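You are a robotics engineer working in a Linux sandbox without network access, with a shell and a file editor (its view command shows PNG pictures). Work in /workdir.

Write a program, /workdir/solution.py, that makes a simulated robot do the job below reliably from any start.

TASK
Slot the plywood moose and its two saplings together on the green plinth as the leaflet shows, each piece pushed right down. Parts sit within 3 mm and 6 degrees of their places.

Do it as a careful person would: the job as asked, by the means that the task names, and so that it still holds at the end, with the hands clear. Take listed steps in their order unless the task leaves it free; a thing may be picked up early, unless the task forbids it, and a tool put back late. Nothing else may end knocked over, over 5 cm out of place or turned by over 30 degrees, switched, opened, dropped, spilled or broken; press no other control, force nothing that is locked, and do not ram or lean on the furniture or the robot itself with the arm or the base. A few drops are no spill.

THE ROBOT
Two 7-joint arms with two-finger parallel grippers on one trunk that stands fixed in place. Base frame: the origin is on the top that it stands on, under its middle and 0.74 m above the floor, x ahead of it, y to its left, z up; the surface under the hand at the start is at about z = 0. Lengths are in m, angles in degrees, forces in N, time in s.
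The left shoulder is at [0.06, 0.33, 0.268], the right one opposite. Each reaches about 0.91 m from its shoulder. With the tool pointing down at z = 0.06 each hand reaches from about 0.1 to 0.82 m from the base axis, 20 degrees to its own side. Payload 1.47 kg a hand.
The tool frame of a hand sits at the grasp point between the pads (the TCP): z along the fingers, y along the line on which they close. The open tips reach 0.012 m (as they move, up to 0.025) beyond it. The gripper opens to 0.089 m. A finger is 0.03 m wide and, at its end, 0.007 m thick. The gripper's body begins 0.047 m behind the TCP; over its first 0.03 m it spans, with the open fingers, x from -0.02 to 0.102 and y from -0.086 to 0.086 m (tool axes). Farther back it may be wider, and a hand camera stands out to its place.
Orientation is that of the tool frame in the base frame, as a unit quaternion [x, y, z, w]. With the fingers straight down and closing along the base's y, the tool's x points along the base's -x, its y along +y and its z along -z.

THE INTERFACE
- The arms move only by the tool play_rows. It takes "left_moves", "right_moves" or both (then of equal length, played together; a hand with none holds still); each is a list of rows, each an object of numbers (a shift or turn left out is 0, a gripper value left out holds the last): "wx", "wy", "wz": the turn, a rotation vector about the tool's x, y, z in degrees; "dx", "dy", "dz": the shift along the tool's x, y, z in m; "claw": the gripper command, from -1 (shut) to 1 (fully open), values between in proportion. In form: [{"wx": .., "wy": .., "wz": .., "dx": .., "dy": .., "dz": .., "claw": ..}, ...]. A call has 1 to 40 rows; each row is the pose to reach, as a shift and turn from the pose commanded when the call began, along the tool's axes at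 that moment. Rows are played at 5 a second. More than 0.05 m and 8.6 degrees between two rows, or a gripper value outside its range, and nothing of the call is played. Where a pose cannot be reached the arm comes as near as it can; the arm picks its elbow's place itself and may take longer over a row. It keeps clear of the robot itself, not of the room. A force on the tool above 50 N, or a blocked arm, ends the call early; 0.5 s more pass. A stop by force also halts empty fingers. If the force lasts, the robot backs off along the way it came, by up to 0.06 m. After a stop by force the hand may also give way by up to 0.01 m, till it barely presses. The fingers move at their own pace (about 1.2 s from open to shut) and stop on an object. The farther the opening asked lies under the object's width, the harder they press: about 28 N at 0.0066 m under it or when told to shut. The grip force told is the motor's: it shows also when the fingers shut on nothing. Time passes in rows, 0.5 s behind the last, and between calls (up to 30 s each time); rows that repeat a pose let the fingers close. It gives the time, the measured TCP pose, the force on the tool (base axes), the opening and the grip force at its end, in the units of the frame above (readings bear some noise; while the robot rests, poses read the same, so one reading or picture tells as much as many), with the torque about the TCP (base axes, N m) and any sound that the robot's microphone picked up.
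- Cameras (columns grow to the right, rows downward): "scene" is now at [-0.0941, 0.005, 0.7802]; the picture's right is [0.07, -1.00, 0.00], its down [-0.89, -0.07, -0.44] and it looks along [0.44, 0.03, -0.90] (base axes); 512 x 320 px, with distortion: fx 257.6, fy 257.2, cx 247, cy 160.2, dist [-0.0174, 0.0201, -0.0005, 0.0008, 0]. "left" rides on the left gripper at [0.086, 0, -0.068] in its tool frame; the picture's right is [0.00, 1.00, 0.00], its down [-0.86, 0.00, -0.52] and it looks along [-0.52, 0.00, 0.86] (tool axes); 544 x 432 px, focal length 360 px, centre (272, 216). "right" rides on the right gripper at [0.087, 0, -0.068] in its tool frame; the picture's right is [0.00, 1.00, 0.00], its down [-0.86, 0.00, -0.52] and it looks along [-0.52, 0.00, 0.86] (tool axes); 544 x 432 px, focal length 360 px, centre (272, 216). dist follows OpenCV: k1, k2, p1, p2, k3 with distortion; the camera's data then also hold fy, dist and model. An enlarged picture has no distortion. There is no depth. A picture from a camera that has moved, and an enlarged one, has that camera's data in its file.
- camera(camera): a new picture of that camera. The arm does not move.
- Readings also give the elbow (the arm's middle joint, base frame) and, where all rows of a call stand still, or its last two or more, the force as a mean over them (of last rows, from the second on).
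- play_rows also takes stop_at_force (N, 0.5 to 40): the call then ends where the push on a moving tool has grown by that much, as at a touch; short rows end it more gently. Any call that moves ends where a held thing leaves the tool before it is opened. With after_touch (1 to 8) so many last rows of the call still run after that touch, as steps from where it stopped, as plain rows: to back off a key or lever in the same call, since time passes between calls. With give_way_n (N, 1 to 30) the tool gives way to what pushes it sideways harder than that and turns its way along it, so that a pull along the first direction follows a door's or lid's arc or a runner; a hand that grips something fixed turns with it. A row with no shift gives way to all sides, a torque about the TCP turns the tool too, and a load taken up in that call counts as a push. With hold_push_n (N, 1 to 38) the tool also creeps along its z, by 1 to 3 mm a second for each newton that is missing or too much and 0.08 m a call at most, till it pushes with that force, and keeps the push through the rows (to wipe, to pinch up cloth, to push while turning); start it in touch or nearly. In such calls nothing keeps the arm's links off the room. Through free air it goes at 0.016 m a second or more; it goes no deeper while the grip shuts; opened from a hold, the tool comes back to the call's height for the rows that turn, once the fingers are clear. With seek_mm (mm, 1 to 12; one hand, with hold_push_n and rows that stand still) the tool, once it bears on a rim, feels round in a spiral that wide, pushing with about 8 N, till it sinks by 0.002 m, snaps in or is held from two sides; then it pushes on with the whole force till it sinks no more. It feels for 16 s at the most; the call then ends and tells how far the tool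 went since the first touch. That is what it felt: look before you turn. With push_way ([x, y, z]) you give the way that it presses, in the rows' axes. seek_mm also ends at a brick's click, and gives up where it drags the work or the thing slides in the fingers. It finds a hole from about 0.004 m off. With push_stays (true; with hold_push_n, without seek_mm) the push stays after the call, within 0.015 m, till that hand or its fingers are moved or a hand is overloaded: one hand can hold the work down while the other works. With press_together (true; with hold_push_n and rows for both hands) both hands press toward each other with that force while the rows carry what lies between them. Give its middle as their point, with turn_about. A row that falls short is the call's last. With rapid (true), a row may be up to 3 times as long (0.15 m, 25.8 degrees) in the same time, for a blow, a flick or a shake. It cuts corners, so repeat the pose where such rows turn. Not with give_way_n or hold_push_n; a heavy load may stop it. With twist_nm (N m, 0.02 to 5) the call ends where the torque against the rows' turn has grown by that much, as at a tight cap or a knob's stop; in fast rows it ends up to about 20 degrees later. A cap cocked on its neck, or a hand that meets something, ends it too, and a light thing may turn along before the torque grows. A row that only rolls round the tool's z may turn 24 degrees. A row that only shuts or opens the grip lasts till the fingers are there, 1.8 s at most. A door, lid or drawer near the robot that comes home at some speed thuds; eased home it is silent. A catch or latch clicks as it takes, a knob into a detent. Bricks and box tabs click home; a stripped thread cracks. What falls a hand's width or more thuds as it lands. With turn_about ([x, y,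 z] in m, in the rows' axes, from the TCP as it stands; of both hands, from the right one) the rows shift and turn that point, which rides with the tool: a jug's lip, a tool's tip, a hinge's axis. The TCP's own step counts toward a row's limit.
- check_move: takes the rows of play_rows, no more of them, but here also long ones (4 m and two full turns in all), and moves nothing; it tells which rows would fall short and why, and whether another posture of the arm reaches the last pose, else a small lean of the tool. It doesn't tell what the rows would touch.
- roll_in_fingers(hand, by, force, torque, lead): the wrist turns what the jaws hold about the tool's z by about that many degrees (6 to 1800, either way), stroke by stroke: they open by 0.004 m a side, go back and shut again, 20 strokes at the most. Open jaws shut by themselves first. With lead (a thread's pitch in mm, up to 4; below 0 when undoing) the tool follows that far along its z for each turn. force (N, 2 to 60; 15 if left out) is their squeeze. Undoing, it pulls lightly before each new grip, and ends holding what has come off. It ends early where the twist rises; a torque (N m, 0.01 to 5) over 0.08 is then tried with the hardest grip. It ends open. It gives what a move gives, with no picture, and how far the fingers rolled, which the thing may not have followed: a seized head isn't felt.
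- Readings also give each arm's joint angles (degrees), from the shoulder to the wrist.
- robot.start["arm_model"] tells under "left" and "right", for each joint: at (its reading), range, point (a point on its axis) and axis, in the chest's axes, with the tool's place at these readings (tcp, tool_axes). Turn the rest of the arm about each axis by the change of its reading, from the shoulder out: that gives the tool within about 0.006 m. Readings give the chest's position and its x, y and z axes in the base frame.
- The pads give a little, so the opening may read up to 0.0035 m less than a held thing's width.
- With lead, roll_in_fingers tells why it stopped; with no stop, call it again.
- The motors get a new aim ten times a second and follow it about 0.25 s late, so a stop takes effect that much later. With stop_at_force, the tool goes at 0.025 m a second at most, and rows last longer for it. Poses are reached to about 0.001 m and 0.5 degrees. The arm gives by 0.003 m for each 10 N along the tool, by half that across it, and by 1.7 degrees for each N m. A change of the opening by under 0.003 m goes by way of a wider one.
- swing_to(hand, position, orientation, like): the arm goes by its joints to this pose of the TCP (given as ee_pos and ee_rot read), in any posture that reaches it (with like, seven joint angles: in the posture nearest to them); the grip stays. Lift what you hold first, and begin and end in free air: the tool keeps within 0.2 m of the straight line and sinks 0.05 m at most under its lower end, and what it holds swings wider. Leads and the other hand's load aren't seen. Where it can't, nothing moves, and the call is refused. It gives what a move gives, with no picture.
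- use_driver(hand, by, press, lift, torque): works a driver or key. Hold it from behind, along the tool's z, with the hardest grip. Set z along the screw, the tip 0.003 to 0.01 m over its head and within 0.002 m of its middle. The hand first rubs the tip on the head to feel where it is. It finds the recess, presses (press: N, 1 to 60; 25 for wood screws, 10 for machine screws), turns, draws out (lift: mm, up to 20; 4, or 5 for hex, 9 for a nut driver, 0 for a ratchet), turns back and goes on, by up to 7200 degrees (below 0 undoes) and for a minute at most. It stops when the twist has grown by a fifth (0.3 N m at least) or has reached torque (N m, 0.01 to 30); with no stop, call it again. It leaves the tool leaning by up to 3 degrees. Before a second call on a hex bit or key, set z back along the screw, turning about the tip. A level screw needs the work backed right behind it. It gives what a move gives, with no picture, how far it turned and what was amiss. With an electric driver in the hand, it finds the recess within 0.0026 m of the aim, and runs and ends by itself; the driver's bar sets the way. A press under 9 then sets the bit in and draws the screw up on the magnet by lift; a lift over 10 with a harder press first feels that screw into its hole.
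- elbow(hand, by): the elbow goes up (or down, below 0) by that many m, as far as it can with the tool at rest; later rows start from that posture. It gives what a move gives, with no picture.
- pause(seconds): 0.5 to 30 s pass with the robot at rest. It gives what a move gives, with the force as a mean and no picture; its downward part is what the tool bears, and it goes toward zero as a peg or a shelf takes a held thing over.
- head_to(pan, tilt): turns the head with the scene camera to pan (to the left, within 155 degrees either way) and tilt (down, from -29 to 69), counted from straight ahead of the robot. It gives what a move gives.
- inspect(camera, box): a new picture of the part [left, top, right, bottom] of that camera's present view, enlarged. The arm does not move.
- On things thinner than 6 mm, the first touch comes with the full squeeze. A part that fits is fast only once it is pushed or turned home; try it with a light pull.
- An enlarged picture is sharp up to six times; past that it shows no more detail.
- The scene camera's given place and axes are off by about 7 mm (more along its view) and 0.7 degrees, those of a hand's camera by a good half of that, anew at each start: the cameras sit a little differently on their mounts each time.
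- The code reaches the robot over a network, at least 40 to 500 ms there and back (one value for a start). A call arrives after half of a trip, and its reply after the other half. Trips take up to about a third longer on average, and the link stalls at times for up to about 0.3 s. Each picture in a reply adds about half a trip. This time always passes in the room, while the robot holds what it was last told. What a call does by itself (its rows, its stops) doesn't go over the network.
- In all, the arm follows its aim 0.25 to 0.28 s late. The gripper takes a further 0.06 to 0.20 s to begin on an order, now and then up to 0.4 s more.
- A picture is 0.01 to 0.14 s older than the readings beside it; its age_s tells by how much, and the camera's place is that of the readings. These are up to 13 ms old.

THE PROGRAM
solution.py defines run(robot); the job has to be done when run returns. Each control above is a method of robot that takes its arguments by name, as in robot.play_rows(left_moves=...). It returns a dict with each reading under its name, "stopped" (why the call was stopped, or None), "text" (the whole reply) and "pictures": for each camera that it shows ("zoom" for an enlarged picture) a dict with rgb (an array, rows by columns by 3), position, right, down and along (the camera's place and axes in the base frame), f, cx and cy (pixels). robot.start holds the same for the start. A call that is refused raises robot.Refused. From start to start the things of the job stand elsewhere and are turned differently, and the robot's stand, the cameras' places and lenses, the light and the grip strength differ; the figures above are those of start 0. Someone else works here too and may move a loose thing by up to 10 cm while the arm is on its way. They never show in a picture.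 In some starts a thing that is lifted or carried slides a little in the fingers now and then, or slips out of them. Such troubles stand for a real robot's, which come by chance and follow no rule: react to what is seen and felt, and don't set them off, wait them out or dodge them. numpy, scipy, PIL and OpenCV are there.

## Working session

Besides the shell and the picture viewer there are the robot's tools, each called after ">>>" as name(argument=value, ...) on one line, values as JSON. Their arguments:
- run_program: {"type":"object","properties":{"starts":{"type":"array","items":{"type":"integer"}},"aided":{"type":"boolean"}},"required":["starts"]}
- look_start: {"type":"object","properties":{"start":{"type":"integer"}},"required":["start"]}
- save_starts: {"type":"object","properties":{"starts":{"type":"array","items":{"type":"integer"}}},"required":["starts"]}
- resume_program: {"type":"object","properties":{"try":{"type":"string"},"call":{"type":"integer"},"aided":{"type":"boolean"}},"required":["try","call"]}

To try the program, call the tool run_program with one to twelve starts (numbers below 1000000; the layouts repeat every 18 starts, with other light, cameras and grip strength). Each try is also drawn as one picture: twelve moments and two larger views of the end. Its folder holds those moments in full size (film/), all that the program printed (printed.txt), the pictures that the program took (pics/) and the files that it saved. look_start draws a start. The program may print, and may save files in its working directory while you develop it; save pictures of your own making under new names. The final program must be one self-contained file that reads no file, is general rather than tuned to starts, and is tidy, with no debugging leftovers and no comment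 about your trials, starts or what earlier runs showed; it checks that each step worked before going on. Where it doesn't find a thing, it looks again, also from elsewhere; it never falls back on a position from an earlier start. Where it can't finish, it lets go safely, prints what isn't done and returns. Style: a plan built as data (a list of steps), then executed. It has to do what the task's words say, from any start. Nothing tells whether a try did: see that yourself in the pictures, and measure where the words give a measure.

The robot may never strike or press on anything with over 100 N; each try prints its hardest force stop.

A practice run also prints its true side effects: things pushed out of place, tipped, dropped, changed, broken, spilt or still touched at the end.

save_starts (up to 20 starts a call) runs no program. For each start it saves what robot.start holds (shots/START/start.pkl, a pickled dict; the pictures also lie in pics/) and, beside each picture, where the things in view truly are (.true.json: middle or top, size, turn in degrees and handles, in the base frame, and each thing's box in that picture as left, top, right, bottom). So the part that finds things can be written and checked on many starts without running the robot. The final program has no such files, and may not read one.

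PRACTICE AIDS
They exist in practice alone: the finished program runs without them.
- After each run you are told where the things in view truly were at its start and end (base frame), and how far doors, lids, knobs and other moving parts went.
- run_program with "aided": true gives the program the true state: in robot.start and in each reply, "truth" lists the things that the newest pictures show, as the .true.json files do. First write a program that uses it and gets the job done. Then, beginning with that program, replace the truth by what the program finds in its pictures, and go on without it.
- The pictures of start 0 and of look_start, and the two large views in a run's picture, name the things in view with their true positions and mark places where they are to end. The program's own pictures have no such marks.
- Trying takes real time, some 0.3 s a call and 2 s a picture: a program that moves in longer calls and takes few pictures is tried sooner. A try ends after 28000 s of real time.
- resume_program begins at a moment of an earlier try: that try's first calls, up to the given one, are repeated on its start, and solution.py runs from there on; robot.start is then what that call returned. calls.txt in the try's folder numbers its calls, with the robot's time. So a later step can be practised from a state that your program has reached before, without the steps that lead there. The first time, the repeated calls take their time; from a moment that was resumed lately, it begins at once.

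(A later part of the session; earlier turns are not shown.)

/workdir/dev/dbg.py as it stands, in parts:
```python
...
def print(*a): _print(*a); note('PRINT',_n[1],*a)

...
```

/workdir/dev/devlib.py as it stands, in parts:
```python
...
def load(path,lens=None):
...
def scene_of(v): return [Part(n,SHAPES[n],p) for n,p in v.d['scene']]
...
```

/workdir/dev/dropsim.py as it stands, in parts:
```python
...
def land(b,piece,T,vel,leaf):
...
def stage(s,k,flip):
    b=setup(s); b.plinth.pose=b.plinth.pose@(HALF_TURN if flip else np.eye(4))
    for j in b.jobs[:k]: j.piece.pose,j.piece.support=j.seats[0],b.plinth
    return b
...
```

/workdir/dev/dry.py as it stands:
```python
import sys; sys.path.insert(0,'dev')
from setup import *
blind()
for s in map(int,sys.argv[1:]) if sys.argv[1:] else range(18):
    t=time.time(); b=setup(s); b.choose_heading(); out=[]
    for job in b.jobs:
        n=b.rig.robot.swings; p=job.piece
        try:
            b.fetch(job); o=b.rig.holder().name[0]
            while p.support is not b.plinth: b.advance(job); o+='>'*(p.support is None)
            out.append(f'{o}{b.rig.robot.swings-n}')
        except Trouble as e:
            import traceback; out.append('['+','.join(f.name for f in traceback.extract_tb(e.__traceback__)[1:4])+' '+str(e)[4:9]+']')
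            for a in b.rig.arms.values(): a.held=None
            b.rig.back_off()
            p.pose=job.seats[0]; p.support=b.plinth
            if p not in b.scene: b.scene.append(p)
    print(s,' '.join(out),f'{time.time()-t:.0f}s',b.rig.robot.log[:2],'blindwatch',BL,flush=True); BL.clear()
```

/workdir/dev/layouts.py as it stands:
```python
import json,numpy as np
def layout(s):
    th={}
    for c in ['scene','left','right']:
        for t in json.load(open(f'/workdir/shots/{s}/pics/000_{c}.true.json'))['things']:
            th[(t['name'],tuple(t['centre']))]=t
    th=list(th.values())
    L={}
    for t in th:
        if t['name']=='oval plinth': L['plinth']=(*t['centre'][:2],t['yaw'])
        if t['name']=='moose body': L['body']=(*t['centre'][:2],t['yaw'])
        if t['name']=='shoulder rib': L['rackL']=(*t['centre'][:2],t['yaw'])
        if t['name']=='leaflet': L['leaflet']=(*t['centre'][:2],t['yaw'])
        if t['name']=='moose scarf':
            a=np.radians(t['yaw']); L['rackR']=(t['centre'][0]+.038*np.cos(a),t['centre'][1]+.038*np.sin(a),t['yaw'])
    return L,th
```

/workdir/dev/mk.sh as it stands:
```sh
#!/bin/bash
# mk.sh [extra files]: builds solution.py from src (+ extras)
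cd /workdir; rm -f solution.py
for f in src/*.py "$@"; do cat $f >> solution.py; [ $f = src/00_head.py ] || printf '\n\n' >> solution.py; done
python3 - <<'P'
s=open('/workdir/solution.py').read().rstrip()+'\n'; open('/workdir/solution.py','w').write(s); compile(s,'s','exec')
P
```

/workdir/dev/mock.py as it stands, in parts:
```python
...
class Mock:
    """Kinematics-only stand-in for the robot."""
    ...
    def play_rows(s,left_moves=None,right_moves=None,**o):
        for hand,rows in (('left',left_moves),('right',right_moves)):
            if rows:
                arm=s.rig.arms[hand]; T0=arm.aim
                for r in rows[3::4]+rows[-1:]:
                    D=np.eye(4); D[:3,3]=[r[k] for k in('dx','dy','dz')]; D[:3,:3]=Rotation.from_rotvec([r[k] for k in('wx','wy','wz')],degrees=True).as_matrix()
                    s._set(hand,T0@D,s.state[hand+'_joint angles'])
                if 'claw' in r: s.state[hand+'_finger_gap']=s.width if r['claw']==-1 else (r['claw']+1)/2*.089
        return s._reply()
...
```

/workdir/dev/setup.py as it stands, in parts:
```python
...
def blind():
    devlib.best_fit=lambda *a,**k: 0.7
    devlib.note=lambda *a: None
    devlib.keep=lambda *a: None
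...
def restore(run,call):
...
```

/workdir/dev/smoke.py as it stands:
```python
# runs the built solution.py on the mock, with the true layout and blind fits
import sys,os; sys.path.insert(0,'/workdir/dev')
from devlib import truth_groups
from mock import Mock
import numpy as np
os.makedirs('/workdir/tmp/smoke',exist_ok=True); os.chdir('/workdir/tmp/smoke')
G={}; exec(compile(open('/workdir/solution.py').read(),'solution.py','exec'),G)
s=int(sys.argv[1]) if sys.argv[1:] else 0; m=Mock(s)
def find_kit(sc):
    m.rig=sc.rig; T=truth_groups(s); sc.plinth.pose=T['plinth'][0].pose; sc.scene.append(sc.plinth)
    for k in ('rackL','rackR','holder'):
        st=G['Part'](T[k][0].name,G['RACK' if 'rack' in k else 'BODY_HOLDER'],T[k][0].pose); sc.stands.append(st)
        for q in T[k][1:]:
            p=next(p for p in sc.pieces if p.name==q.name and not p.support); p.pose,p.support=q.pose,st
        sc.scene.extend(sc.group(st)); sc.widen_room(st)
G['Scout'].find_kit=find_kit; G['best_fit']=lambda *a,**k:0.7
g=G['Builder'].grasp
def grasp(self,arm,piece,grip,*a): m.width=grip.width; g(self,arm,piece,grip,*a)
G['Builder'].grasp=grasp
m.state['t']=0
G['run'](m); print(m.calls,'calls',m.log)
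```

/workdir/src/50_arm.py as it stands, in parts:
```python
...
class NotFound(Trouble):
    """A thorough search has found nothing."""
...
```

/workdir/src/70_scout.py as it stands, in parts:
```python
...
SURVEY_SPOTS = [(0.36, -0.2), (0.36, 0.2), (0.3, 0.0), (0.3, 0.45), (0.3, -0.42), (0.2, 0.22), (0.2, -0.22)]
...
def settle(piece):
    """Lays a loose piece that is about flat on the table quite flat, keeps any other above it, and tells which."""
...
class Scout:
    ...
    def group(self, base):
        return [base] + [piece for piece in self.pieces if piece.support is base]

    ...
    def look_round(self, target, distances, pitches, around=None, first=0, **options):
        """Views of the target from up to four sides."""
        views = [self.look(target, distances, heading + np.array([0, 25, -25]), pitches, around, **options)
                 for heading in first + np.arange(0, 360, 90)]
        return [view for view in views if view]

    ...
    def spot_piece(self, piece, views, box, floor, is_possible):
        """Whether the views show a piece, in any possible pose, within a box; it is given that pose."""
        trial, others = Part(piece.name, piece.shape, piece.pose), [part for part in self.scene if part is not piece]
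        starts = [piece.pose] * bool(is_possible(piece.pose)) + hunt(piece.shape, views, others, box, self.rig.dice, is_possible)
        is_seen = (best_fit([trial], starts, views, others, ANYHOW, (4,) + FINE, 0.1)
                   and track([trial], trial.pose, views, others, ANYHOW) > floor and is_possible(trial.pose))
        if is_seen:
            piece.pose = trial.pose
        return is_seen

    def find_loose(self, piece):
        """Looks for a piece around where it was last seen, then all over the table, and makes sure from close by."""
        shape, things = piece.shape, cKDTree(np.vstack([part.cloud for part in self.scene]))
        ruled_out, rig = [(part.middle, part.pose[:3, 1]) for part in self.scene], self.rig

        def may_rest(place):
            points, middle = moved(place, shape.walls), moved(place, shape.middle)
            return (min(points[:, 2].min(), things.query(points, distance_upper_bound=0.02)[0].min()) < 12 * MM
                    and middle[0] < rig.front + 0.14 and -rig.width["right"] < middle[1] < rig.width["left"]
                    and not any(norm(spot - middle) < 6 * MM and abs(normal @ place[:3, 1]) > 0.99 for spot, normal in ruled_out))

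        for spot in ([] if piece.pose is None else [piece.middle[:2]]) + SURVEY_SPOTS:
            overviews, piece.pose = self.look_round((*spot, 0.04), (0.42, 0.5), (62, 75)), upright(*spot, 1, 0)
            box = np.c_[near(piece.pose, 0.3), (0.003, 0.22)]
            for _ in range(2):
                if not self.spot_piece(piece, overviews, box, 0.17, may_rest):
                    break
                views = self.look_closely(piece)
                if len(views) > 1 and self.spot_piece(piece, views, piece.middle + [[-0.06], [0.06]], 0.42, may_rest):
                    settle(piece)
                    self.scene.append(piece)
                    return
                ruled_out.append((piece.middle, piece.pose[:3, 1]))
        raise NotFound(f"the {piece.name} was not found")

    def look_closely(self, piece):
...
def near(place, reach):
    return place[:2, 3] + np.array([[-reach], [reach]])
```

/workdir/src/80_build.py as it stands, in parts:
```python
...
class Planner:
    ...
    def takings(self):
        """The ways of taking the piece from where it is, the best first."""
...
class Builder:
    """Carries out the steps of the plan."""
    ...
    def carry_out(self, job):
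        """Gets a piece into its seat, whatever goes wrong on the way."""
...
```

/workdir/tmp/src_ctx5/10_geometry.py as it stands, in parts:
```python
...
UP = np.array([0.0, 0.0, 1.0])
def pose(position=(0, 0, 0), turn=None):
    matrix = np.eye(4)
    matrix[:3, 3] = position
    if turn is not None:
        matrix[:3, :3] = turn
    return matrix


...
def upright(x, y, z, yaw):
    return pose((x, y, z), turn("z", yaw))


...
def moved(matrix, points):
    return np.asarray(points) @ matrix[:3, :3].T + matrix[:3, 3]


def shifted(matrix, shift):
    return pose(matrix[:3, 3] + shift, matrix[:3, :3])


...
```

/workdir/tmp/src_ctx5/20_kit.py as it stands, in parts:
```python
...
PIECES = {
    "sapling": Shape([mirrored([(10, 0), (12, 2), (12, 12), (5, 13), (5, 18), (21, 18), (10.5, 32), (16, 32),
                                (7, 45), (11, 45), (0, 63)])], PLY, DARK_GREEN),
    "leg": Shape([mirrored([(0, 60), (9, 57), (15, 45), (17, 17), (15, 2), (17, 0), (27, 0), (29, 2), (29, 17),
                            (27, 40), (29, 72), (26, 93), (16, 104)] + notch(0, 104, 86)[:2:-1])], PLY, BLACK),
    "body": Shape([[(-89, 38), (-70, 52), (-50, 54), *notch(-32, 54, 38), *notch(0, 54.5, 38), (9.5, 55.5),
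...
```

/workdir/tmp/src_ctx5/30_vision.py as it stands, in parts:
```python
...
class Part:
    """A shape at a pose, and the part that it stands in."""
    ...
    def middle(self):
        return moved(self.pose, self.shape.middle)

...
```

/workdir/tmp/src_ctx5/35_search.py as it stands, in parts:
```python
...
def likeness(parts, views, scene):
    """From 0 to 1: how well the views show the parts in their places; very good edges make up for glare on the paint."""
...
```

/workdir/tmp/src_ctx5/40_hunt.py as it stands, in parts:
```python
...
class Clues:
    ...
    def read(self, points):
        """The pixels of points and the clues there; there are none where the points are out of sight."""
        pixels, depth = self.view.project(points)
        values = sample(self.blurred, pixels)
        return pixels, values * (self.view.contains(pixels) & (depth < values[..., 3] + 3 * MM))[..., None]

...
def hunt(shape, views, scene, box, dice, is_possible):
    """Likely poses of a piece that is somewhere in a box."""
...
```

```bash
cd /workdir; python3 - <<'E'
def sub(f,a,b,n=1):
    s=open(f).read(); assert s.count(a)>=1,(f,a); assert n is None or s.count(a)==n,(f,a,s.count(a)); open(f,'w').write(s.replace(a,b))
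f='src/70_scout.py'
sub(f,'''        trial, others = Part(piece.name, piece.shape, piece.pose), [part for part in self.scene if part is not piece]
        starts = [piece.pose] * bool(is_possible(piece.pose)) + hunt(piece.shape, views, others, box, self.rig.dice, is_possible)
''','''        trial, others = Part(piece.name, piece.shape, np.eye(4)), [part for part in self.scene if part is not piece]
        starts = hunt(piece.shape, views, others, box, self.rig.dice, is_possible)
        if piece.pose is not None and is_possible(piece.pose):
            starts.append(piece.pose)
''')
sub(f,'''        for spot in ([] if piece.pose is None else [piece.middle[:2]]) + SURVEY_SPOTS:
            overviews, piece.pose = self.look_round((*spot, 0.04), (0.42, 0.5), (62, 75)), upright(*spot, 1, 0)
            box = np.c_[near(piece.pose, 0.3), (0.003, 0.22)]
''','''        last = piece.pose
        for spot in ([] if last is None else [piece.middle[:2]]) + SURVEY_SPOTS:
            overviews = self.look_round((*spot, 0.04), (0.42, 0.5), (62, 75))
            box = np.c_[near(pose((*spot, 0)), 0.3), (0.003, 0.22)]
''')
sub(f,'''        raise NotFound(f"the {piece.name} was not found")
''','''        piece.pose = last
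        raise NotFound(f"the {piece.name} was not found")
''')
sub('dev/mock.py',"s.width if r['claw']==-1 else (r['claw']+1)/2*.089","s.width if (r['claw']+1)/2*.089<=max(0,s.width-0.0119)+1e-9 else (r['claw']+1)/2*.089")
E
cat > dev/evfind.py <<'E'
# replays every recorded search (far and close) with the present code
import sys,time,re; sys.path.insert(0,'/workdir/dev')
from setup import *
half=int(sys.argv[1]); k=0
def V(run,ns):
    vs=[load(f'{run}/v{int(n):03d}.pkl') for n in ns]
    for v in vs: v.lens.cast=v.d['cast']
    return vs
def attempt(run,name,truth,far,close,seed=1):
    out=[]; p=Part(name,PIECES[name],None); b=Builder(Mock(0)); b.rig.dice=np.random.default_rng(seed)
    for j,ns in enumerate((far,close)):
        vs=V(run,ns); sc=scene_of(vs[0]); b.scene[:]=sc; t=time.time()
        things=cKDTree(np.vstack([q.cloud for q in sc])); ro=[q.middle for q in sc]
        def ok(pl):
            pts=moved(pl,p.shape.walls); return min(pts[:,2].min(),things.query(pts)[0].min())<.012 and norm(ro-moved(pl,p.shape.middle),axis=1).min()>.006
        c=vs[0].camera; tgt=c[:3,3]+c[:3,2]*(0.04-c[2,3])/c[2,2]
        box=np.c_[tgt[:2]+np.array([[-.3],[.3]]),(0.003,.22)] if j==0 else truth+np.array([[-.06],[.06]])
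        r=b.scout.spot_piece(p,vs,box,(0.17,0.42)[j],ok)
        out.append(f'{likeness([p],vs,sc):.2f} d={norm(p.middle-truth)*1000:.0f} {time.time()-t:.0f}s' if r else 'NONE')
    print(run[-10:],name,truth,out,flush=True)
for seed in range(half,6,2): attempt('/workdir/runs/019_start17','body',np.array([.247,.018,.059]),(75,76,77,78),(95,96,97,98),seed)
for run in sorted(glob.glob('/workdir/runs/01[789]_*')+glob.glob('/workdir/runs/02*_*')):
    if sys.argv[2:] and not any(a in run for a in sys.argv[2:]) or not os.path.exists(run+'/log.txt'): continue
    txt=open(run+'/log.txt').read()
    for m in re.finditer(r'FIND ([a-z ]+) \d+\n((?:  .*\n)*?)  found \[([^\]]*)\]',txt):
        name=m.group(1); truth=np.array(m.group(3).split(),float); fits=list(dict.fromkeys(re.findall(r'fit [a-z ]+ 1 v \[([^\]]*)\]',m.group(2))))
        if len(fits)!=2: continue
        k+=1
        if k%2==half: attempt(run,name,truth,fits[0].split(','),fits[1].split(','))
E
export OMP_NUM_THREADS=1; (timeout 560 python3 dev/evfind.py 0 > tmp/ef0.txt 2>&1 & timeout 560 python3 dev/evfind.py 1 > tmp/ef1.txt 2>&1; wait); cat tmp/ef0.txt tmp/ef1.txt
```

```text
19_start17 body [0.247 0.018 0.059] ['0.63 d=1 28s', '0.68 d=0 12s']
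19_start17 body [0.247 0.018 0.059] ['0.63 d=1 35s', '0.68 d=0 11s']
19_start17 body [0.247 0.018 0.059] ['NONE', '0.68 d=0 11s']
017_start1 belly rib [0.213 0.385 0.046] ['0.27 d=14 8s', '0.75 d=1 7s']
018_start6 sapling [ 0.167 -0.125  0.003] ['0.35 d=3 7s', '0.70 d=4 6s']
018_start6 leg [0.179 0.095 0.025] ['0.30 d=7 20s', '0.61 d=8 16s']
018_start6 belly rib [0.107 0.005 0.003] ['0.70 d=0 5s', '0.97 d=0 12s']
018_start8 sapling [ 0.274 -0.291  0.029] ['0.37 d=4 16s', '0.77 d=4 8s']
018_start8 leg [0.291 0.081 0.074] ['0.53 d=7 23s', '0.71 d=7 12s']
018_start8 belly rib [0.154 0.041 0.003] ['0.88 d=1 9s', '0.99 d=1 18s']
19_start10 belly rib [0.376 0.193 0.046] ['0.38 d=1 13s', '0.75 d=1 13s']
19_start15 sapling [ 0.325 -0.028  0.013] ['0.57 d=4 17s', '0.88 d=3 11s']
19_start15 leg [0.272 0.185 0.059] ['0.56 d=8 12s', '0.79 d=8 13s']
19_start15 scarf [ 0.371 -0.386  0.027] ['0.42 d=3 11s', '0.85 d=0 16s']
19_start17 leg [0.274 0.228 0.072] ['0.59 d=7 22s', '0.76 d=7 12s']
019_start3 shoulder rib [ 0.44  -0.222  0.003] ['0.63 d=1 18s', '0.78 d=1 17s']
019_start3 shoulder rib [ 0.412 -0.282  0.003] ['0.50 d=2 19s', '0.79 d=1 18s']
019_start3 shoulder rib [ 0.425 -0.316  0.003] ['0.50 d=1 19s', '0.83 d=0 13s']
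019_start3 scarf [ 0.245 -0.171  0.031] ['0.71 d=1 4s', '0.98 d=0 6s']
19_start17 body [0.247 0.018 0.059] ['0.63 d=1 29s', '0.68 d=0 12s']
19_start17 body [0.247 0.018 0.059] ['0.63 d=1 29s', '0.68 d=0 13s']
19_start17 body [0.247 0.018 0.059] ['0.63 d=1 32s', '0.68 d=0 10s']
017_start1 sapling [0.296 0.317 0.015] ['0.34 d=5 19s', '0.80 d=4 8s']
017_start2 sapling [0.167 0.139 0.043] ['0.54 d=5 20s', '0.84 d=4 18s']
018_start6 leg [0.232 0.212 0.052] ['0.54 d=8 22s', '0.79 d=8 15s']
018_start6 belly rib [ 0.12  -0.021  0.003] ['0.79 d=1 4s', '0.82 d=1 17s']
018_start7 sapling [0.516 0.218 0.037] ['0.43 d=202 20s', 'NONE']
018_start8 sapling [ 0.272 -0.167  0.003] ['0.32 d=5 13s', '0.74 d=4 7s']
018_start8 belly rib [0.475 0.149 0.032] ['0.59 d=1 15s', '0.88 d=0 7s']
018_start9 sapling [ 0.451 -0.267  0.002] ['0.43 d=4 16s', '0.75 d=4 9s']
19_start10 muzzle [ 0.216 -0.17   0.018] ['0.51 d=1 16s', '0.79 d=1 16s']
19_start15 leg [0.254 0.124 0.052] ['0.57 d=8 26s', '0.89 d=7 11s']
19_start15 shoulder rib [0.274 0.31  0.029] ['0.50 d=2 22s', '0.69 d=1 11s']
19_start15 antlers [ 0.373 -0.318  0.058] ['0.69 d=2 21s', '0.81 d=1 7s']
019_start3 sapling [0.311 0.15  0.003] ['0.86 d=12 14s', '0.94 d=3 7s']
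019_start3 shoulder rib [ 0.423 -0.26   0.003] ['0.56 d=1 18s', '0.94 d=1 18s']
```

```bash
cd /workdir; python3 - <<'E'
def sub(f,a,b,n=1):
    s=open(f).read(); assert s.count(a)>=1,(f,a); assert n is None or s.count(a)==n,(f,a,s.count(a)); open(f,'w').write(s.replace(a,b))
sub('src/70_scout.py','''0.17, may_rest):
                    break''','''0.17, may_rest):
                    continue''')
E
cat > tmp/t4.py <<'E'
import sys; sys.path.insert(0,'/workdir/dev')
from setup import *
blind()
b=restore('019_start17',233); job=b.jobs[4]; p=job.piece; p.pose=pickle.load(open('tmp/true17.pkl','rb')); b.scene.append(p)
for o in job.takings()[:5]: print(o.cost,o.arm.name,o.grip.width,o.grip.on_top,o.way,o.gap)
E
export OMP_NUM_THREADS=1; python3 tmp/t4.py; (timeout 570 python3 dev/dry.py 0 1 2 3 4 5 6 7 8 > tmp/d0.txt 2>&1 & timeout 570 python3 dev/dry.py 9 10 11 12 13 14 15 16 17 > tmp/d1.txt 2>&1; wait); cat tmp/d0.txt tmp/d1.txt
```

```text
15.244266997639722 right 0.006 False [0. 0. 1.] 0.02
15.414476469983661 right 0.006 False [0. 0. 1.] 0.02
15.536151428011063 left 0.006 False [0. 0. 1.] 0.02
16.027384832076073 left 0.006 False [0. 0. 1.] 0.02
16.599860176485237 right 0.006 False [0. 0. 1.] 0.02
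0 r4 r5 l4 l3 l4 l5 l3 l3 r4 r3 r3 14s [] blindwatch []
1 r5 r4 l4 l3 l4 l3 l3 l3 r4 r3 r3 12s [] blindwatch []
2 r4 r3 l4 l3 l4 l3 l5 l5 l4 l4 l5 14s [] blindwatch []
3 r4 r5 l4 l3 l4 l4 l3 l4 r4 r3 r4 11s [] blindwatch []
4 r3 r4 l4 l4 r4 r4 r4 r4 r4 r3 r3 13s [] blindwatch []
5 l4 r5 l4 l3 l4 l3 r4 r4 r3 r3 r3 10s [] blindwatch []
6 r3 r3 l4 l3 l4 l3 l4 l5 l4 l4 l5 11s [] blindwatch []
7 l4 l4 l3 l3 l4 l3 l4 l4 l4 l4 l4 11s [] blindwatch []
8 r4 r3 l4 l3 l4 l3 l4 l3 r4 r3 r3 13s [] blindwatch []
9 r5 r4 r4 r4 r3 r4 r4 r4 r3 r3 r4 15s [] blindwatch []
10 r4 r3 l4 l3 l4 l4 l5 l5 r5 r3 r3 13s [] blindwatch []
11 l7 l4 l4 l3 l4 l3 l4 l4 l4 l4 l4 16s [] blindwatch []
12 r4 r3 l4 l3 l4 l6 l4 l4 r4 r3 r3 13s [] blindwatch []
13 r4 r5 l4 l3 r4 l4 l3 r4 r3 r3 r4 12s [] blindwatch []
14 r5 r4 l4 l3 l4 l4 l4 l4 r4 r3 r3 13s [] blindwatch []
15 r3 r4 l4 l3 l4 l3 l4 l4 r4 r3 r3 10s [] blindwatch []
16 r4 r3 l4 l3 r4 l4 l5 l5 r5 r6 r3 11s [] blindwatch []
17 r3 r3 l4 l3 l4 l3 l5 l4 r5 r5 r5 10s [] blindwatch []
```

```bash
cd /workdir; cat > dev/evfull.py <<'E'
# whole recovery (kinematics only) on sampled landings
import sys; sys.path.insert(0,'/workdir/dev')
from dropsim import *
blind()
cases=pickle.load(open('/workdir/tmp/landings.pkl','rb')); half=int(sys.argv[1]); only=list(map(int,sys.argv[2:]))
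from layouts import layout
for q,n in enumerate(only or range(0,len(cases),4)):
    if q%2!=half: continue
    s,k,flip,kind,E=cases[n]
    b=stage(s,k,flip); job=b.jobs[k]; p=job.piece; p.pose,p.support=E,None; t=time.time(); settle(p); steps=[]
    def find(piece,b=b):
        steps.append('find'); piece.pose=land(b,piece,shifted(piece.pose,0.002*UP),np.zeros(6),layout(s)[0]['leaflet']); settle(piece); b.scene.append(piece)
    b.scout.find_loose=find
    for m in ('fetch','drag','hand_over','set_down','place'):
        def w(*a,f=getattr(b,m),m=m): steps.append(m[:4]); return f(*a)
        setattr(b,m,w)
    devlib.print=lambda x: steps.append('['+x[-22:]+']')
    try: b.carry_out(job); r='ok'
    except Trouble as e: r='FAILED'
    print(n,s,p.name,r,' '.join(steps),f'{time.time()-t:.0f}s',b.rig.robot.log[:1] or '',flush=True)
E
export OMP_NUM_THREADS=1; (timeout 570 python3 dev/evfull.py 0 > tmp/d0.txt 2>&1 & timeout 570 python3 dev/evfull.py 1 > tmp/d1.txt 2>&1; wait); cat tmp/d0.txt tmp/d1.txt | cut -c1-200
```

```text
0 0 sapling ok fetc hand plac 6s 
8 0 scarf ok fetc hand plac 6s 
16 1 belly rib ok fetc plac 5s 
24 2 leg ok fetc hand plac 4s 
32 2 antlers ok fetc hand plac 3s 
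40 3 shoulder rib ok fetc hand plac 5s 
48 4 body ok fetc hand plac 4s 
56 5 sapling ok fetc hand plac 5s 
64 5 muzzle ok fetc hand plac 9s 
72 6 belly rib ok fetc hand plac 4s 
80 7 leg ok fetc hand plac 5s 
88 8 sapling ok fetc hand plac 7s 
96 8 scarf ok fetc drag find fetc hand plac 14s 
104 9 belly rib ok fetc hand plac 4s 
112 10 leg ok fetc hand plac 3s 
120 10 antlers ok fetc hand plac 4s 
128 11 shoulder rib ok fetc hand plac 5s 
136 12 body ok fetc hand plac 8s 
144 13 sapling ok fetc hand plac 7s 
152 13 muzzle ok fetc plac 2s 
160 14 belly rib ok fetc hand plac 6s 
168 15 leg ok fetc hand plac 4s 
176 16 sapling ok fetc plac 3s 
184 16 scarf ok fetc hand plac 4s 
192 17 belly rib ok fetc plac 2s 
4 0 body ok fetc plac 3s 
12 1 sapling ok fetc hand plac 3s 
20 1 muzzle ok fetc hand hand plac 8s 
28 2 belly rib ok fetc hand hand plac 5s 
36 3 leg ok fetc hand plac 5s 
44 4 sapling ok fetc hand plac 6s 
52 4 scarf ok fetc drag find fetc hand hand plac 27s 
60 5 belly rib ok fetc hand hand plac 6s 
68 6 leg ok fetc hand plac 4s 
76 6 antlers ok fetc plac 4s 
84 7 shoulder rib ok fetc hand plac 5s 
92 8 body ok fetc hand plac 4s 
100 9 sapling ok fetc hand set_ find fetc hand plac 8s 
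108 9 muzzle ok fetc plac 6s 
116 10 belly rib ok fetc hand plac 6s 
124 11 leg ok fetc hand plac 3s 
132 12 sapling ok fetc hand set_ find fetc hand plac 8s 
140 12 scarf ok fetc plac 2s 
148 13 belly rib ok fetc hand plac 3s 
156 14 leg ok fetc hand hand plac 5s 
164 14 antlers ok fetc hand plac 4s 
172 15 shoulder rib ok fetc hand plac 2s 
180 16 body ok fetc drag find fetc drag find fetc hand plac 11s 
188 17 sapling ok fetc hand plac 5s 
196 17 muzzle ok fetc hand hand plac 7s 
```

```bash
cd /workdir; dev/mk.sh dev/dbg.py; grep -c TESTDROP solution.py; OMP_NUM_THREADS=1 python3 dev/smoke.py 7 2>&1 | tail -3; tail -3 tmp/smoke/log.txt | cut -c1-160
```

```text
0
All pieces are in place.
328 calls []
  [327] t=0/15 swing left [0.119 0.665 0.42 ] [-80. -24.   0. 108.   0.  95.  70.] off 0.0 
  [328] t=0/15 swing right [ 0.4  -0.33  0.42] [-29. -26.  20. 108.   9.  96.  61.] off 0.0 
PRINT 328 All pieces are in place.
```

>>> run_program(starts=[1006,2023,3040,4057,5074,6091])

```text
start 1006: the program ran to its end; ended at 756 s after 390 calls; force stops 0; side effects: none; picture: runs/020_start1006/film.png
truly, at the start (base frame, m): oval plinth middle [0.231, -0.025, 0.011], turned -29.0 degrees; leg piece middle [0.349, 0.268, 0.064], turned -115.0 degrees; leg piece middle [0.3, 0.165, 0.064], turned -115.0 degrees; belly rib middle [0.334, 0.237, 0.046], turned -115.0 degrees; belly rib middle [0.286, 0.134, 0.046], turned -115.0 degrees; shoulder rib middle [0.318, 0.203, 0.055], turned -115.0 degrees; moose scarf middle [0.375, -0.3, 0.043], turned -121.0 degrees; antler piece middle [0.316, -0.398, 0.056], turned -121.0 degrees; moose muzzle middle [0.336, -0.366, 0.038], turned -121.0 degrees; fir sapling middle [0.394, -0.268,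 0.044], turned -121.0 degrees; fir sapling middle [0.355, -0.333, 0.044], turned -121.0 degrees; moose body middle [0.421, -0.061, 0.055], turned -92.0 degrees; leaflet middle [0.572, -0.021, 0.133], turned -91.0 degrees; narrow slotted holder middle [0.421, -0.035, 0.013], turned -92.0 degrees; slotted holder middle [0.355, -0.333, 0.013], turned -121.0 degrees; slotted holder middle [0.318, 0.203, 0.013], turned -115.0 degrees
truly, at the end (base frame, m): oval plinth middle [0.23, -0.025, 0.011], turned -29.0 degrees; leg piece middle [0.174, 0.005, 0.062], turned 151.0 degrees; leg piece middle [0.286, -0.056, 0.062], turned 151.0 degrees; belly rib middle [0.23, -0.026, 0.118], turned 151.0 degrees; belly rib middle [0.202, -0.01, 0.118], turned 151.0 degrees; shoulder rib middle [0.258, -0.041, 0.121], turned 151.0 degrees; moose scarf middle [0.311, -0.069, 0.141], turned -29.0 degrees; antler piece middle [0.339, -0.085, 0.176], turned -28.0 degrees; moose muzzle middle [0.369, -0.101, 0.144], turned -29.0 degrees; fir sapling middle [0.195, -0.055, 0.042], turned -119.0 degrees; fir sapling middle [0.265, 0.005, 0.042], turned -119.0 degrees; moose body middle [0.271, -0.048, 0.123], turned -29.0 degrees; slotted holder middle [0.355, -0.333, 0.013], turned -121.0 degrees; road deck middle [0.34, -0.565, 0.007], turned 2.0 degrees; slotted holder middle [0.318, 0.203, 0.013], turned -115.0 degrees
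All pieces are in place.

start 2023: the program ran to its end; ended at 820 s after 405 calls; force stops 0; side effects: none; picture: runs/020_start2023/film.png
truly, at the start (base frame, m): oval plinth middle [0.245, 0.27, 0.011], turned -70.0 degrees; leg piece middle [0.245, 0.597, 0.064], turned -128.0 degrees; leg piece middle [0.174, 0.508, 0.064], turned -128.0 degrees; belly rib middle [0.224, 0.57, 0.046], turned -128.0 degrees; belly rib middle [0.153, 0.481, 0.046], turned -128.0 degrees; shoulder rib middle [0.2, 0.541, 0.055], turned -128.0 degrees; moose scarf middle [0.367, 0.046, 0.043], turned -70.0 degrees; antler piece middle [0.406, -0.061, 0.056], turned -70.0 degrees; moose muzzle middle [0.393, -0.026, 0.038], turned -70.0 degrees; fir sapling middle [0.354, 0.081, 0.044], turned -70.0 degrees; fir sapling middle [0.38, 0.01, 0.044], turned -70.0 degrees; moose body middle [0.393, 0.262, 0.055], turned -102.0 degrees; slotted holder middle [0.38, 0.01, 0.013], turned -70.0 degrees; leaflet middle [0.586, 0.307, 0.133], turned -91.0 degrees; narrow slotted holder middle [0.399, 0.288, 0.013], turned -102.0 degrees; road deck middle [0.34, -0.215, 0.007], turned 2.0 degrees
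truly, at the end (base frame, m): oval plinth middle [0.244, 0.271, 0.011], turned -70.0 degrees; leg piece middle [0.222, 0.331, 0.062], turned -70.0 degrees; leg piece middle [0.266, 0.211, 0.062], turned 110.0 degrees; belly rib middle [0.244, 0.271, 0.118], turned 111.0 degrees; belly rib middle [0.233, 0.301, 0.118], turned -69.0 degrees; shoulder rib middle [0.255, 0.241, 0.121], turned 111.0 degrees; moose scarf middle [0.276, 0.185, 0.141], turned -69.0 degrees; antler piece middle [0.287, 0.155, 0.176], turned -70.0 degrees; moose muzzle middle [0.298, 0.123, 0.144], turned -70.0 degrees; fir sapling middle [0.198, 0.271, 0.042], turned 20.0 degrees; fir sapling middle [0.29, 0.27, 0.042], turned 21.0 degrees; moose body middle [0.26, 0.227, 0.123], turned -70.0 degrees; bridge pier middle [0.375, -0.3, 0.023], turned -98.0 degrees; bridge pier middle [0.265, -0.3, 0.023], turned -84.0 degrees; slotted holder middle [0.2, 0.54, 0.013], turned -127.0 degrees; road deck middle [0.34, -0.215, 0.007], turned 2.0 degrees
All pieces are in place.

start 3040: the program ran to its end; ended at 762 s after 384 calls; force stops 0; side effects: none; picture: runs/020_start3040/film.png
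truly, at the start (base frame, m): oval plinth middle [0.231, -0.025, 0.011], turned -29.0 degrees; leg piece middle [0.349, 0.268, 0.064], turned -115.0 degrees; leg piece middle [0.3, 0.165, 0.064], turned -115.0 degrees; belly rib middle [0.334, 0.237, 0.046], turned -115.0 degrees; belly rib middle [0.286, 0.134, 0.046], turned -115.0 degrees; shoulder rib middle [0.318, 0.203, 0.055], turned -115.0 degrees; moose scarf middle [0.375, -0.3, 0.043], turned -121.0 degrees; antler piece middle [0.316, -0.398, 0.056], turned -121.0 degrees; moose muzzle middle [0.336, -0.366, 0.038], turned -121.0 degrees; fir sapling middle [0.394, -0.268, 0.044], turned -121.0 degrees; fir sapling middle [0.355, -0.333, 0.044], turned -121.0 degrees; moose body middle [0.421, -0.061, 0.055], turned -92.0 degrees; slotted holder middle [0.355, -0.333, 0.013], turned -121.0 degrees; leaflet middle [0.572, -0.021, 0.133], turned -91.0 degrees; narrow slotted holder middle [0.421, -0.035, 0.013], turned -92.0 degrees; slotted holder middle [0.318, 0.203, 0.013], turned -115.0 degrees
truly, at the end (base frame, m): oval plinth middle [0.23, -0.025, 0.011], turned -29.0 degrees; leg piece middle [0.174, 0.006, 0.062], turned 151.0 degrees; leg piece middle [0.287, -0.055, 0.062], turned 151.0 degrees; belly rib middle [0.231, -0.025, 0.118], turned 152.0 degrees; belly rib middle [0.202, -0.01, 0.118], turned 152.0 degrees; shoulder rib middle [0.259, -0.04, 0.121], turned 152.0 degrees; moose scarf middle [0.312, -0.068, 0.141], turned -28.0 degrees; antler piece middle [0.34, -0.084, 0.176], turned -28.0 degrees; moose muzzle middle [0.37, -0.1, 0.144], turned -28.0 degrees; fir sapling middle [0.196, -0.055, 0.042], turned -118.0 degrees; fir sapling middle [0.265, 0.005, 0.042], turned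 -119.0 degrees; moose body middle [0.271, -0.047, 0.123], turned -28.0 degrees; slotted holder middle [0.355, -0.334, 0.013], turned -121.0 degrees; road deck middle [0.34, -0.565, 0.007], turned 2.0 degrees; slotted holder middle [0.318, 0.203, 0.013], turned -115.0 degrees
All pieces are in place.

start 4057: the program ran to its end; ended at 701 s after 406 calls; force stops 0; side effects: none; picture: runs/020_start4057/film.png
truly, at the start (base frame, m): oval plinth middle [0.245, 0.27, 0.011], turned -70.0 degrees; leg piece middle [0.245, 0.597, 0.064], turned -128.0 degrees; leg piece middle [0.174, 0.508, 0.064], turned -128.0 degrees; belly rib middle [0.224, 0.57, 0.046], turned -128.0 degrees; belly rib middle [0.153, 0.481, 0.046], turned -128.0 degrees; shoulder rib middle [0.2, 0.541, 0.055], turned -128.0 degrees; moose scarf middle [0.367, 0.046, 0.043], turned -70.0 degrees; antler piece middle [0.406, -0.061, 0.056], turned -70.0 degrees; moose muzzle middle [0.393, -0.026, 0.038], turned -70.0 degrees; fir sapling middle [0.354, 0.081, 0.044], turned -70.0 degrees; fir sapling middle [0.38, 0.01, 0.044], turned -70.0 degrees; moose body middle [0.393, 0.262, 0.055], turned -102.0 degrees; slotted holder middle [0.38, 0.01, 0.013], turned -70.0 degrees; slotted holder middle [0.2, 0.541, 0.013], turned -128.0 degrees; leaflet middle [0.586, 0.307, 0.133], turned -91.0 degrees; narrow slotted holder middle [0.399, 0.288, 0.013], turned -102.0 degrees
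truly, at the end (base frame, m): oval plinth middle [0.241, 0.27, 0.011], turned -70.0 degrees; leg piece middle [0.22, 0.33, 0.062], turned -70.0 degrees; leg piece middle [0.264, 0.21, 0.062], turned 110.0 degrees; belly rib middle [0.242, 0.27, 0.118], turned 111.0 degrees; belly rib middle [0.231, 0.3, 0.118], turned 111.0 degrees; shoulder rib middle [0.253, 0.24, 0.121], turned 111.0 degrees; moose scarf middle [0.274, 0.184, 0.141], turned -69.0 degrees; antler piece middle [0.285, 0.154, 0.176], turned -69.0 degrees; moose muzzle middle [0.297, 0.122, 0.144], turned -70.0 degrees; fir sapling middle [0.196, 0.27, 0.042], turned 21.0 degrees; fir sapling middle [0.287, 0.27, 0.042], turned 21.0 degrees; moose body middle [0.258, 0.227, 0.123], turned -69.0 degrees; bridge pier middle [0.375, -0.3, 0.023], turned -98.0 degrees; bridge pier middle [0.265, -0.3, 0.023], turned -84.0 degrees; slotted holder middle [0.2, 0.541, 0.013], turned -127.0 degrees; road deck middle [0.34, -0.215, 0.007], turned 2.0 degrees
All pieces are in place.

start 5074: the program ran to its end; ended at 856 s after 454 calls; force stops 0; side effects: none; picture: runs/020_start5074/film.png
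truly, at the start (base frame, m): oval plinth middle [0.231, -0.025, 0.011], turned -29.0 degrees; leg piece middle [0.349, 0.268, 0.064], turned -115.0 degrees; leg piece middle [0.3, 0.165, 0.064], turned -115.0 degrees; belly rib middle [0.334, 0.237, 0.046], turned -115.0 degrees; belly rib middle [0.286, 0.134, 0.046], turned -115.0 degrees; shoulder rib middle [0.318, 0.203, 0.055], turned -115.0 degrees; moose scarf middle [0.375, -0.3, 0.043], turned -121.0 degrees; antler piece middle [0.316, -0.398, 0.056], turned -121.0 degrees; moose muzzle middle [0.336, -0.366, 0.038], turned -121.0 degrees; fir sapling middle [0.394, -0.268, 0.044], turned -121.0 degrees; fir sapling middle [0.355, -0.333, 0.044], turned -121.0 degrees; moose body middle [0.421, -0.061, 0.055], turned -92.0 degrees; leaflet middle [0.572, -0.021, 0.133], turned -91.0 degrees; narrow slotted holder middle [0.421, -0.035, 0.013], turned -92.0 degrees; slotted holder middle [0.318, 0.203, 0.013], turned -115.0 degrees; slotted holder middle [0.355, -0.333, 0.013], turned -121.0 degrees
truly, at the end (base frame, m): oval plinth middle [0.231, -0.024, 0.011], turned -29.0 degrees; leg piece middle [0.176, 0.007, 0.062], turned 151.0 degrees; leg piece middle [0.287, -0.056, 0.062], turned 151.0 degrees; belly rib middle [0.232, -0.024, 0.118], turned 151.0 degrees; belly rib middle [0.204, -0.009, 0.118], turned 151.0 degrees; shoulder rib middle [0.26, -0.04, 0.121], turned 151.0 degrees; moose scarf middle [0.312, -0.069, 0.141], turned -29.0 degrees; antler piece middle [0.34, -0.085, 0.176], turned -30.0 degrees; moose muzzle middle [0.369, -0.101, 0.144], turned -29.0 degrees; fir sapling middle [0.197, -0.054, 0.042], turned -119.0 degrees; fir sapling middle [0.267, 0.005, 0.042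], turned -119.0 degrees; moose body middle [0.272, -0.047, 0.123], turned -29.0 degrees; slotted holder middle [0.355, -0.333, 0.013], turned -121.0 degrees; road deck middle [0.34, -0.565, 0.007], turned 2.0 degrees; slotted holder middle [0.318, 0.203, 0.013], turned -115.0 degrees
leg: the leg did not go into its slot
leg: the leg did not go into its slot
leg: the leg did not go into its slot
leg: the leg did not go into its slot
leg: the leg did not go into its slot
All pieces are in place.

start 6091: the program ran to its end; ended at 973 s after 451 calls; force stops 0; side effects: none; picture: runs/020_start6091/film.png
truly, at the start (base frame, m): oval plinth middle [0.245, 0.27, 0.011], turned -70.0 degrees; leg piece middle [0.245, 0.597, 0.064], turned -128.0 degrees; belly rib middle [0.224, 0.57, 0.046], turned -128.0 degrees; shoulder rib middle [0.2, 0.541, 0.055], turned -128.0 degrees; moose scarf middle [0.367, 0.046, 0.043], turned -70.0 degrees; antler piece middle [0.406, -0.061, 0.056], turned -70.0 degrees; moose muzzle middle [0.393, -0.026, 0.038], turned -70.0 degrees; fir sapling middle [0.354, 0.081, 0.044], turned -70.0 degrees; fir sapling middle [0.38, 0.01, 0.044], turned -70.0 degrees; moose body middle [0.393, 0.262, 0.055], turned -102.0 degrees; slotted holder middle [0.38, 0.01, 0.013], turned -70.0 degrees; slotted holder middle [0.2, 0.541, 0.013], turned -128.0 degrees; narrow slotted holder middle [0.399, 0.288, 0.013], turned -102.0 degrees; leaflet middle [0.586, 0.307, 0.133], turned -91.0 degrees; road deck middle [0.34, -0.215, 0.007], turned 2.0 degrees; bridge pier middle [0.375, -0.3, 0.023], turned -98.0 degrees
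truly, at the end (base frame, m): oval plinth middle [0.245, 0.27, 0.011], turned -70.0 degrees; leg piece middle [0.224, 0.33, 0.062], turned -70.0 degrees; leg piece middle [0.268, 0.21, 0.062], turned 110.0 degrees; belly rib middle [0.246, 0.27, 0.118], turned 110.0 degrees; belly rib middle [0.235, 0.3, 0.118], turned 110.0 degrees; shoulder rib middle [0.257, 0.24, 0.121], turned 110.0 degrees; moose scarf middle [0.277, 0.184, 0.141], turned 110.0 degrees; antler piece middle [0.288, 0.153, 0.176], turned -70.0 degrees; moose muzzle middle [0.3, 0.122, 0.144], turned -70.0 degrees; fir sapling middle [0.2, 0.27, 0.042], turned 20.0 degrees; fir sapling middle [0.291, 0.269, 0.042], turned 20.0 degrees; moose body middle [0.262, 0.226, 0.123], turned -70.0 degrees; bridge pier middle [0.375, -0.3, 0.023], turned -98.0 degrees; bridge pier middle [0.265, -0.3, 0.023], turned -84.0 degrees; slotted holder middle [0.2, 0.54, 0.013], turned -128.0 degrees; road deck middle [0.34, -0.215, 0.007], turned 2.0 degrees
scarf: the scarf slipped out of the fingers
All pieces are in place.
```

```bash
cd /workdir; grep -n 'PRINT' runs/020_start5074/log.txt; n=$(grep -n -m1 'PRINT' runs/020_start5074/log.txt | cut -d: -f1); sed -n "$((n-26)),$((n+75))p" runs/020_start5074/log.txt | grep -v ELBOW | cut -c1-170
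```

```text
114:PRINT 132 leg: the leg did not go into its slot
126:PRINT 145 leg: the leg did not go into its slot
166:PRINT 187 leg: the leg did not go into its slot
179:PRINT 200 leg: the leg did not go into its slot
193:PRINT 213 leg: the leg did not go into its slot
448:PRINT 454 All pieces are in place.
  CHECK sapling [-0.3  0.6  0.   0.8  0.1  0.3]
  [111] fit sapling 1 v [37, 38] 0.65 [-0.1  0.4  0.2  0.7 -0.2  0.2]
FETCH leg [111] t=184
  [113] t=190/282 swing left [0.302 0.169 0.249] [-18. -50.  40. 144.  30.  80. -21.] off 1.0 
  [114] fit rack 6 v [39] 0.78 [ 0.1 -0.1 -0.2 -0.  -0.  -0. ]
  [114] fit leg 1 v [39] 0.62 [ 0.  -0.  -0.1 -0.  -0.1 -0.1]
  [116] fit rack 6 v [40] 0.70 [ 0.2  0.2 -0.   0.  -0.  -0. ]
  [116] fit leg 1 v [40] 0.72 [-0.  -0.   0.  -0.   0.1 -0. ]
  grasp left w6 c0.0 top=True tips=[ 0.  0. 78.] z=[-0. -0. -1.] toolz [ 0.  0. -1.] open 37
    shut to 6.1 [ 0.1 -0.2  0.8]
  gap 6.1000000000000005 [-0.3  0.2 -1.  -0.  -0.1 -0.1] [ 0.1 -0.2  0.8]
PLACE leg [120] t=204
  [121] t=208/313 swing right [ 0.228 -0.471  0.42 ] [-40. -45.   0. 122.   0. 104. -70.] off 0.0 
  [122] t=210/319 swing left [ 0.288 -0.056  0.233] [ 38.  -4.  22. 121.   2.  63. -61.] off 2.0 
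  [123] t=214/327 swing right [ 0.433 -0.223  0.234] [  2.  -5.   3. 122.  20.  79.  47.] off 3.0 
  [126] fit plinth 3 v [41, 42] 0.65 [-0.3 -0.3 -0.6 -0.1 -0.  -0. ]
  [126] fit leg 1 v [41, 42] 0.43 [-1.4 -0.2 -3.6  0.   1.2  0.1]
  [126] fit leg 1 v [41, 42] 0.79 [ 0.2  0.  -8.3 -0.  -0.9  0.1]
  measured 2 slide [ -1.4  -0.2 -11.9  -0.    0.3   0.2] seat [ -1.2  -0.4 109.1   0.    0.3   0.4] F [ 0.3 -0.3 -0.1]
  [130] fit plinth 3 v [43, 44] 0.69 [ 0.5 -0.   0.4  0.  -0.   0. ]
  [130] fit leg 1 v [43, 44] 0.92 [-0.4 -0.1  0.  -0.   0.1 -0.2]
  measured 2 slide [ -1.8  -0.3 -11.9  -0.    0.4   0. ] seat [-0.4 -0.2 16.2 -0.  -0.  -0.2] F [ 0.4 -0.4  0.2]
     ['stop_at_force'] stopped in row 6 (left ha [ 0.1 -0.8 12.  -0.  -0.  -0.2] [0.  0.1 1.2]
     ['hold_push_n', 'push_way']  [ 1.5 -4.1 11.  -0.1  0.2 -0.4] [-0.4  2.5  9.1]
PRINT 132 leg: the leg did not go into its slot
PLACE leg [134] t=245
  [135] t=246/399 swing left [ 0.288 -0.056  0.245] [ 36.  -5.  22. 120.   2.  65. -61.] off 3.0 
  [136] t=248/402 swing right [ 0.379 -0.161  0.176] [ 15. -10.   0. 137.  24.  66.  52.] off 0.0 
  [139] fit plinth 3 v [45, 46] 0.66 [-0.2  0.4  0.  -0.  -0.   0. ]
  [139] fit leg 1 v [45, 46] 0.83 [ 0.9  0.3  1.1  0.1 -0.   0.2]
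  measured 2 slide [ 0.9  0.3  1.1  0.1 -0.   0.2] seat [ -0.1  -0.2 121.2  -0.    0.1   0.1] F [-0.3 -0.2 -0.5]
  [143] fit plinth 3 v [47, 48] 0.71 [-0.   0.1  0.2  0.   0.   0.1]
  [143] fit leg 1 v [47, 48] 0.83 [-0.3 -0.2 -0.2 -0.1 -0.  -0.1]
  measured 2 slide [ 0.5  0.1  0.9  0.  -0.   0.1] seat [-0.7 -0.2 16.3 -0.1  0.1 -0.1] F [-0.3  1.  -0.3]
     ['stop_at_force'] stopped in row 8 (left ha [-0.1 -0.3 11.6 -0.2  0.  -0.1] [ 0.7 -0.3  0.8]
     ['hold_push_n', 'push_way']  [ 1.5 -2.3 10.7  0.1  0.4  1.4] [-2.  -1.6  7.7]
PRINT 145 leg: the leg did not go into its slot
PLACE leg [147] t=277
  [148] t=278/471 swing left [ 0.288 -0.055  0.244] [ 35.  -5.  24. 119.   2.  65. -61.] off 4.0 
  [149] t=279/473 swing right [ 0.379 -0.16   0.177] [ 15. -10.   0. 136.  24.  66.  52.] off 0.0 
  [152] fit plinth 3 v [49, 50] 0.64 [-0.3  0.  -0.3 -0.   0.  -0.2]
  [152] fit leg 1 v [49, 50] 0.82 [ 0.6 -0.   0.8 -0.   0.1  0. ]
  measured 2 slide [ 0.6 -0.   0.8 -0.   0.1  0. ] seat [  0.4  -0.1 121.7   0.1   0.1   0.4] F [-0.1 -0.1  0.2]
  [156] fit plinth 3 v [51, 52] 0.76 [-0.1  0.  -0.1  0.  -0.   0. ]
  [156] fit leg 1 v [51, 52] 0.80 [-0.3 -0.1  0.1 -0.1 -0.  -0. ]
  measured 2 slide [ 0.3 -0.2  0.9 -0.2  0.1  0. ] seat [ 0.1 -0.9 15.6 -0.4 -0.  -0.2] F [ 0.1  0.6 -0.1]
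     ['stop_at_force'] stopped in row 9 (left ha [-0.1 -0.1 10.5  0.1 -0.1 -0.1] [0.5 0.  0.4]
     ['hold_push_n', 'push_way']  [-0.  -1.2 -0.8  0.2  0.5  0.2] [-3.5 -1.6 10.1]
     ['stop_at_force']  [ 0.3 -1.7 -0.8 -0.2  0.4  0. ] [-2.4 -0.6  8.4]
     ['hold_push_n', 'push_way']  [ 0.7 -1.5 -0.7 -0.2  0.4  0. ] [-1.9 -2.5  6.5]
  [162] fit plinth 3 v [53, 54] 0.73 [ 0.4 -0.1  0.2  0.  -0.   0. ]
  [162] fit leg 1 v [53, 54] 0.91 [-0.5  0.6  0.7  0.2  0.2 -0.1]
  measured 2 slide [-0.2  0.4  1.6  0.1  0.2 -0.1] seat [ 0.3 -0.5 -0.1  0.   0.6 -0.1] F [-1.9 -2.5  6.5]
  [167] fit plinth 4 v [55, 56] 0.73 [-0.1 -0.2 -0.1  0.  -0.  -0.1]
  CHECK leg [ 0.6 -0.4  0.1  0.   0.2  0.2]
  [167] fit leg 1 v [55, 56] 0.79 [ 0.3  0.1  0.2 -0.  -0.4  0.3]
FETCH leg [167] t=315
  [169] t=321/557 swing left [0.351 0.272 0.233] [-13. -38.  20. 147.  13.  69. -27.] off 0.0 
  [170] fit rack 5 v [57] 0.65 [ 0.2 -0.2  0.1 -0.   0.   0.2]
  [170] fit leg 1 v [57] 0.70 [-0.3 -0.1 -0.1 -0.1  0.   0.3]
  [172] fit rack 5 v [58] 0.80 [-0.1  0.1  0.2 -0.   0.  -0. ]
  [172] fit leg 1 v [58] 0.75 [ 0.1  0.  -0.1  0.  -0.  -0. ]
  grasp left w6 c0.0 top=True tips=[ 0.  0. 78.] z=[-0. -0. -1.] toolz [ 0.  0. -1.] open 38
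    shut to 6.1 [1.2 0.7 0.3]
  gap 6.1000000000000005 [ 0.3 -0.4  0.2  0.   0.   0.1] [1.2 0.7 0.3]
PLACE leg [176] t=334
  [177] t=336/582 swing left [0.176 0.006 0.246] [ 25. -33.  38. 137.  21.  71. -68.] off 2.0 
  [178] t=338/587 swing right [ 0.313 -0.016  0.176] [ 28.   2.  14. 123.  19.  71.  42.] off 14.0 
  [181] fit plinth 4 v [59, 60] 0.53 [ 0.1  0.   0.5 -0.   0.1 -0.1]
  [181] fit leg 1 v [59, 60] 0.70 [ 1.2 -0.3 -3.  -0.   0.4 -0. ]
  measured 2 slide [ 1.2 -0.3 -3.  -0.   0.4 -0. ] seat [  1.1  -0.2 130.7   0.1   0.3   0. ] F [ 0.6  0.1 -0.2]
  [185] fit plinth 4 v [61, 62] 0.65 [-0.1 -0.2  0.1  0.  -0.   0. ]
  [185] fit leg 1 v [61, 62] 0.70 [-0.3  0.2 -1.9  0.1  0.   0. ]
  measured 2 slide [ 0.9 -0.1 -4.9  0.1  0.4  0. ] seat [ 0.2 -0.1 13.4 -0.  -0.   0.1] F [ 0.6  0.5 -0.6]
     ['stop_at_force'] stopped in row 5 (left ha [ 0.1 -0.4 12.4 -0.  -0.   0.1] [ 0.  -0.4  0.6]
     ['hold_push_n', 'push_way']  [ 1.4 -3.6 11.6 -0.1 -0.1  0.1] [0.7 3.  8.9]
PRINT 187 leg: the leg did not go into its slot
PLACE leg [189] t=367
  [190] t=368/662 swing left [0.175 0.004 0.252] [ 25. -33.  39. 136.  20.  72. -67.] off 2.0 
  [191] t=369/665 swing right [ 0.313 -0.016  0.177] [ 28.   2.  14. 123.  18.  72.  42.] off 14.0 
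  [194] fit plinth 4 v [63, 64] 0.59 [ 0.2  0.1 -0.1 -0.   0.   0.2]
  [194] fit leg 1 v [63, 64] 0.88 [ 0.1 -0.2  0.2 -0.1 -0.3  0. ]
  measured 2 slide [ 0.1 -0.2  0.2 -0.1 -0.3  0. ] seat [  0.7  -0.4 134.4  -0.2  -0.5  -0.2] F [ 0.1  0.2 -0.5]
  [198] fit plinth 4 v [65, 66] 0.74 [ 0.3  0.5  0.2 -0.  -0.   0.3]
  [198] fit leg 1 v [65, 66] 0.93 [-0.8  0.1  0.   0.1  0.4  0.1]
  measured 2 slide [-0.7 -0.   0.2 -0.   0.1  0.1] seat [-1.4  0.3 16.   0.3  0.5 -0.3] F [ 0.2  0.9 -0.8]
     ['stop_at_force'] stopped in row 7 (left ha [ 0.5  0.3 11.8  0.   0.1  0.2] [0.1 0.3 0.2]
     ['hold_push_n', 'push_way']  [ 2.1 -3.1 10.8  0.2  0.1 -0.8] [0.1 2.  8.9]
PRINT 200 leg: the leg did not go into its slot
PLACE leg [202] t=399
  [203] t=400/745 swing left [0.175 0.005 0.252] [ 24. -33.  38. 136.  21.  72. -67.] off 2.0 
  [204] t=401/748 swing right [ 0.313 -0.015  0.177] [ 28.   2.  14. 122.  18.  72.  42.] off 14.0 
  [207] fit plinth 4 v [67, 68] 0.56 [-0.3 -0.5 -0.2  0.   0.  -0.4]
  [207] fit leg 1 v [67, 68] 0.83 [ 0.4 -0.1  1.1 -0.   0.2 -0. ]
  measured 2 slide [ 0.4 -0.1  1.1 -0.   0.2 -0. ] seat [  1.2  -0.3 135.2   0.1   0.2   0.4] F [ 0.  -0.5  0.5]
  [211] fit plinth 4 v [69, 70] 0.69 [0.2 0.1 0.2 0.  0.  0.1]
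  [211] fit leg 1 v [69, 70] 0.92 [-0.1  0.1 -0.4  0.1 -0.2  0. ]
```

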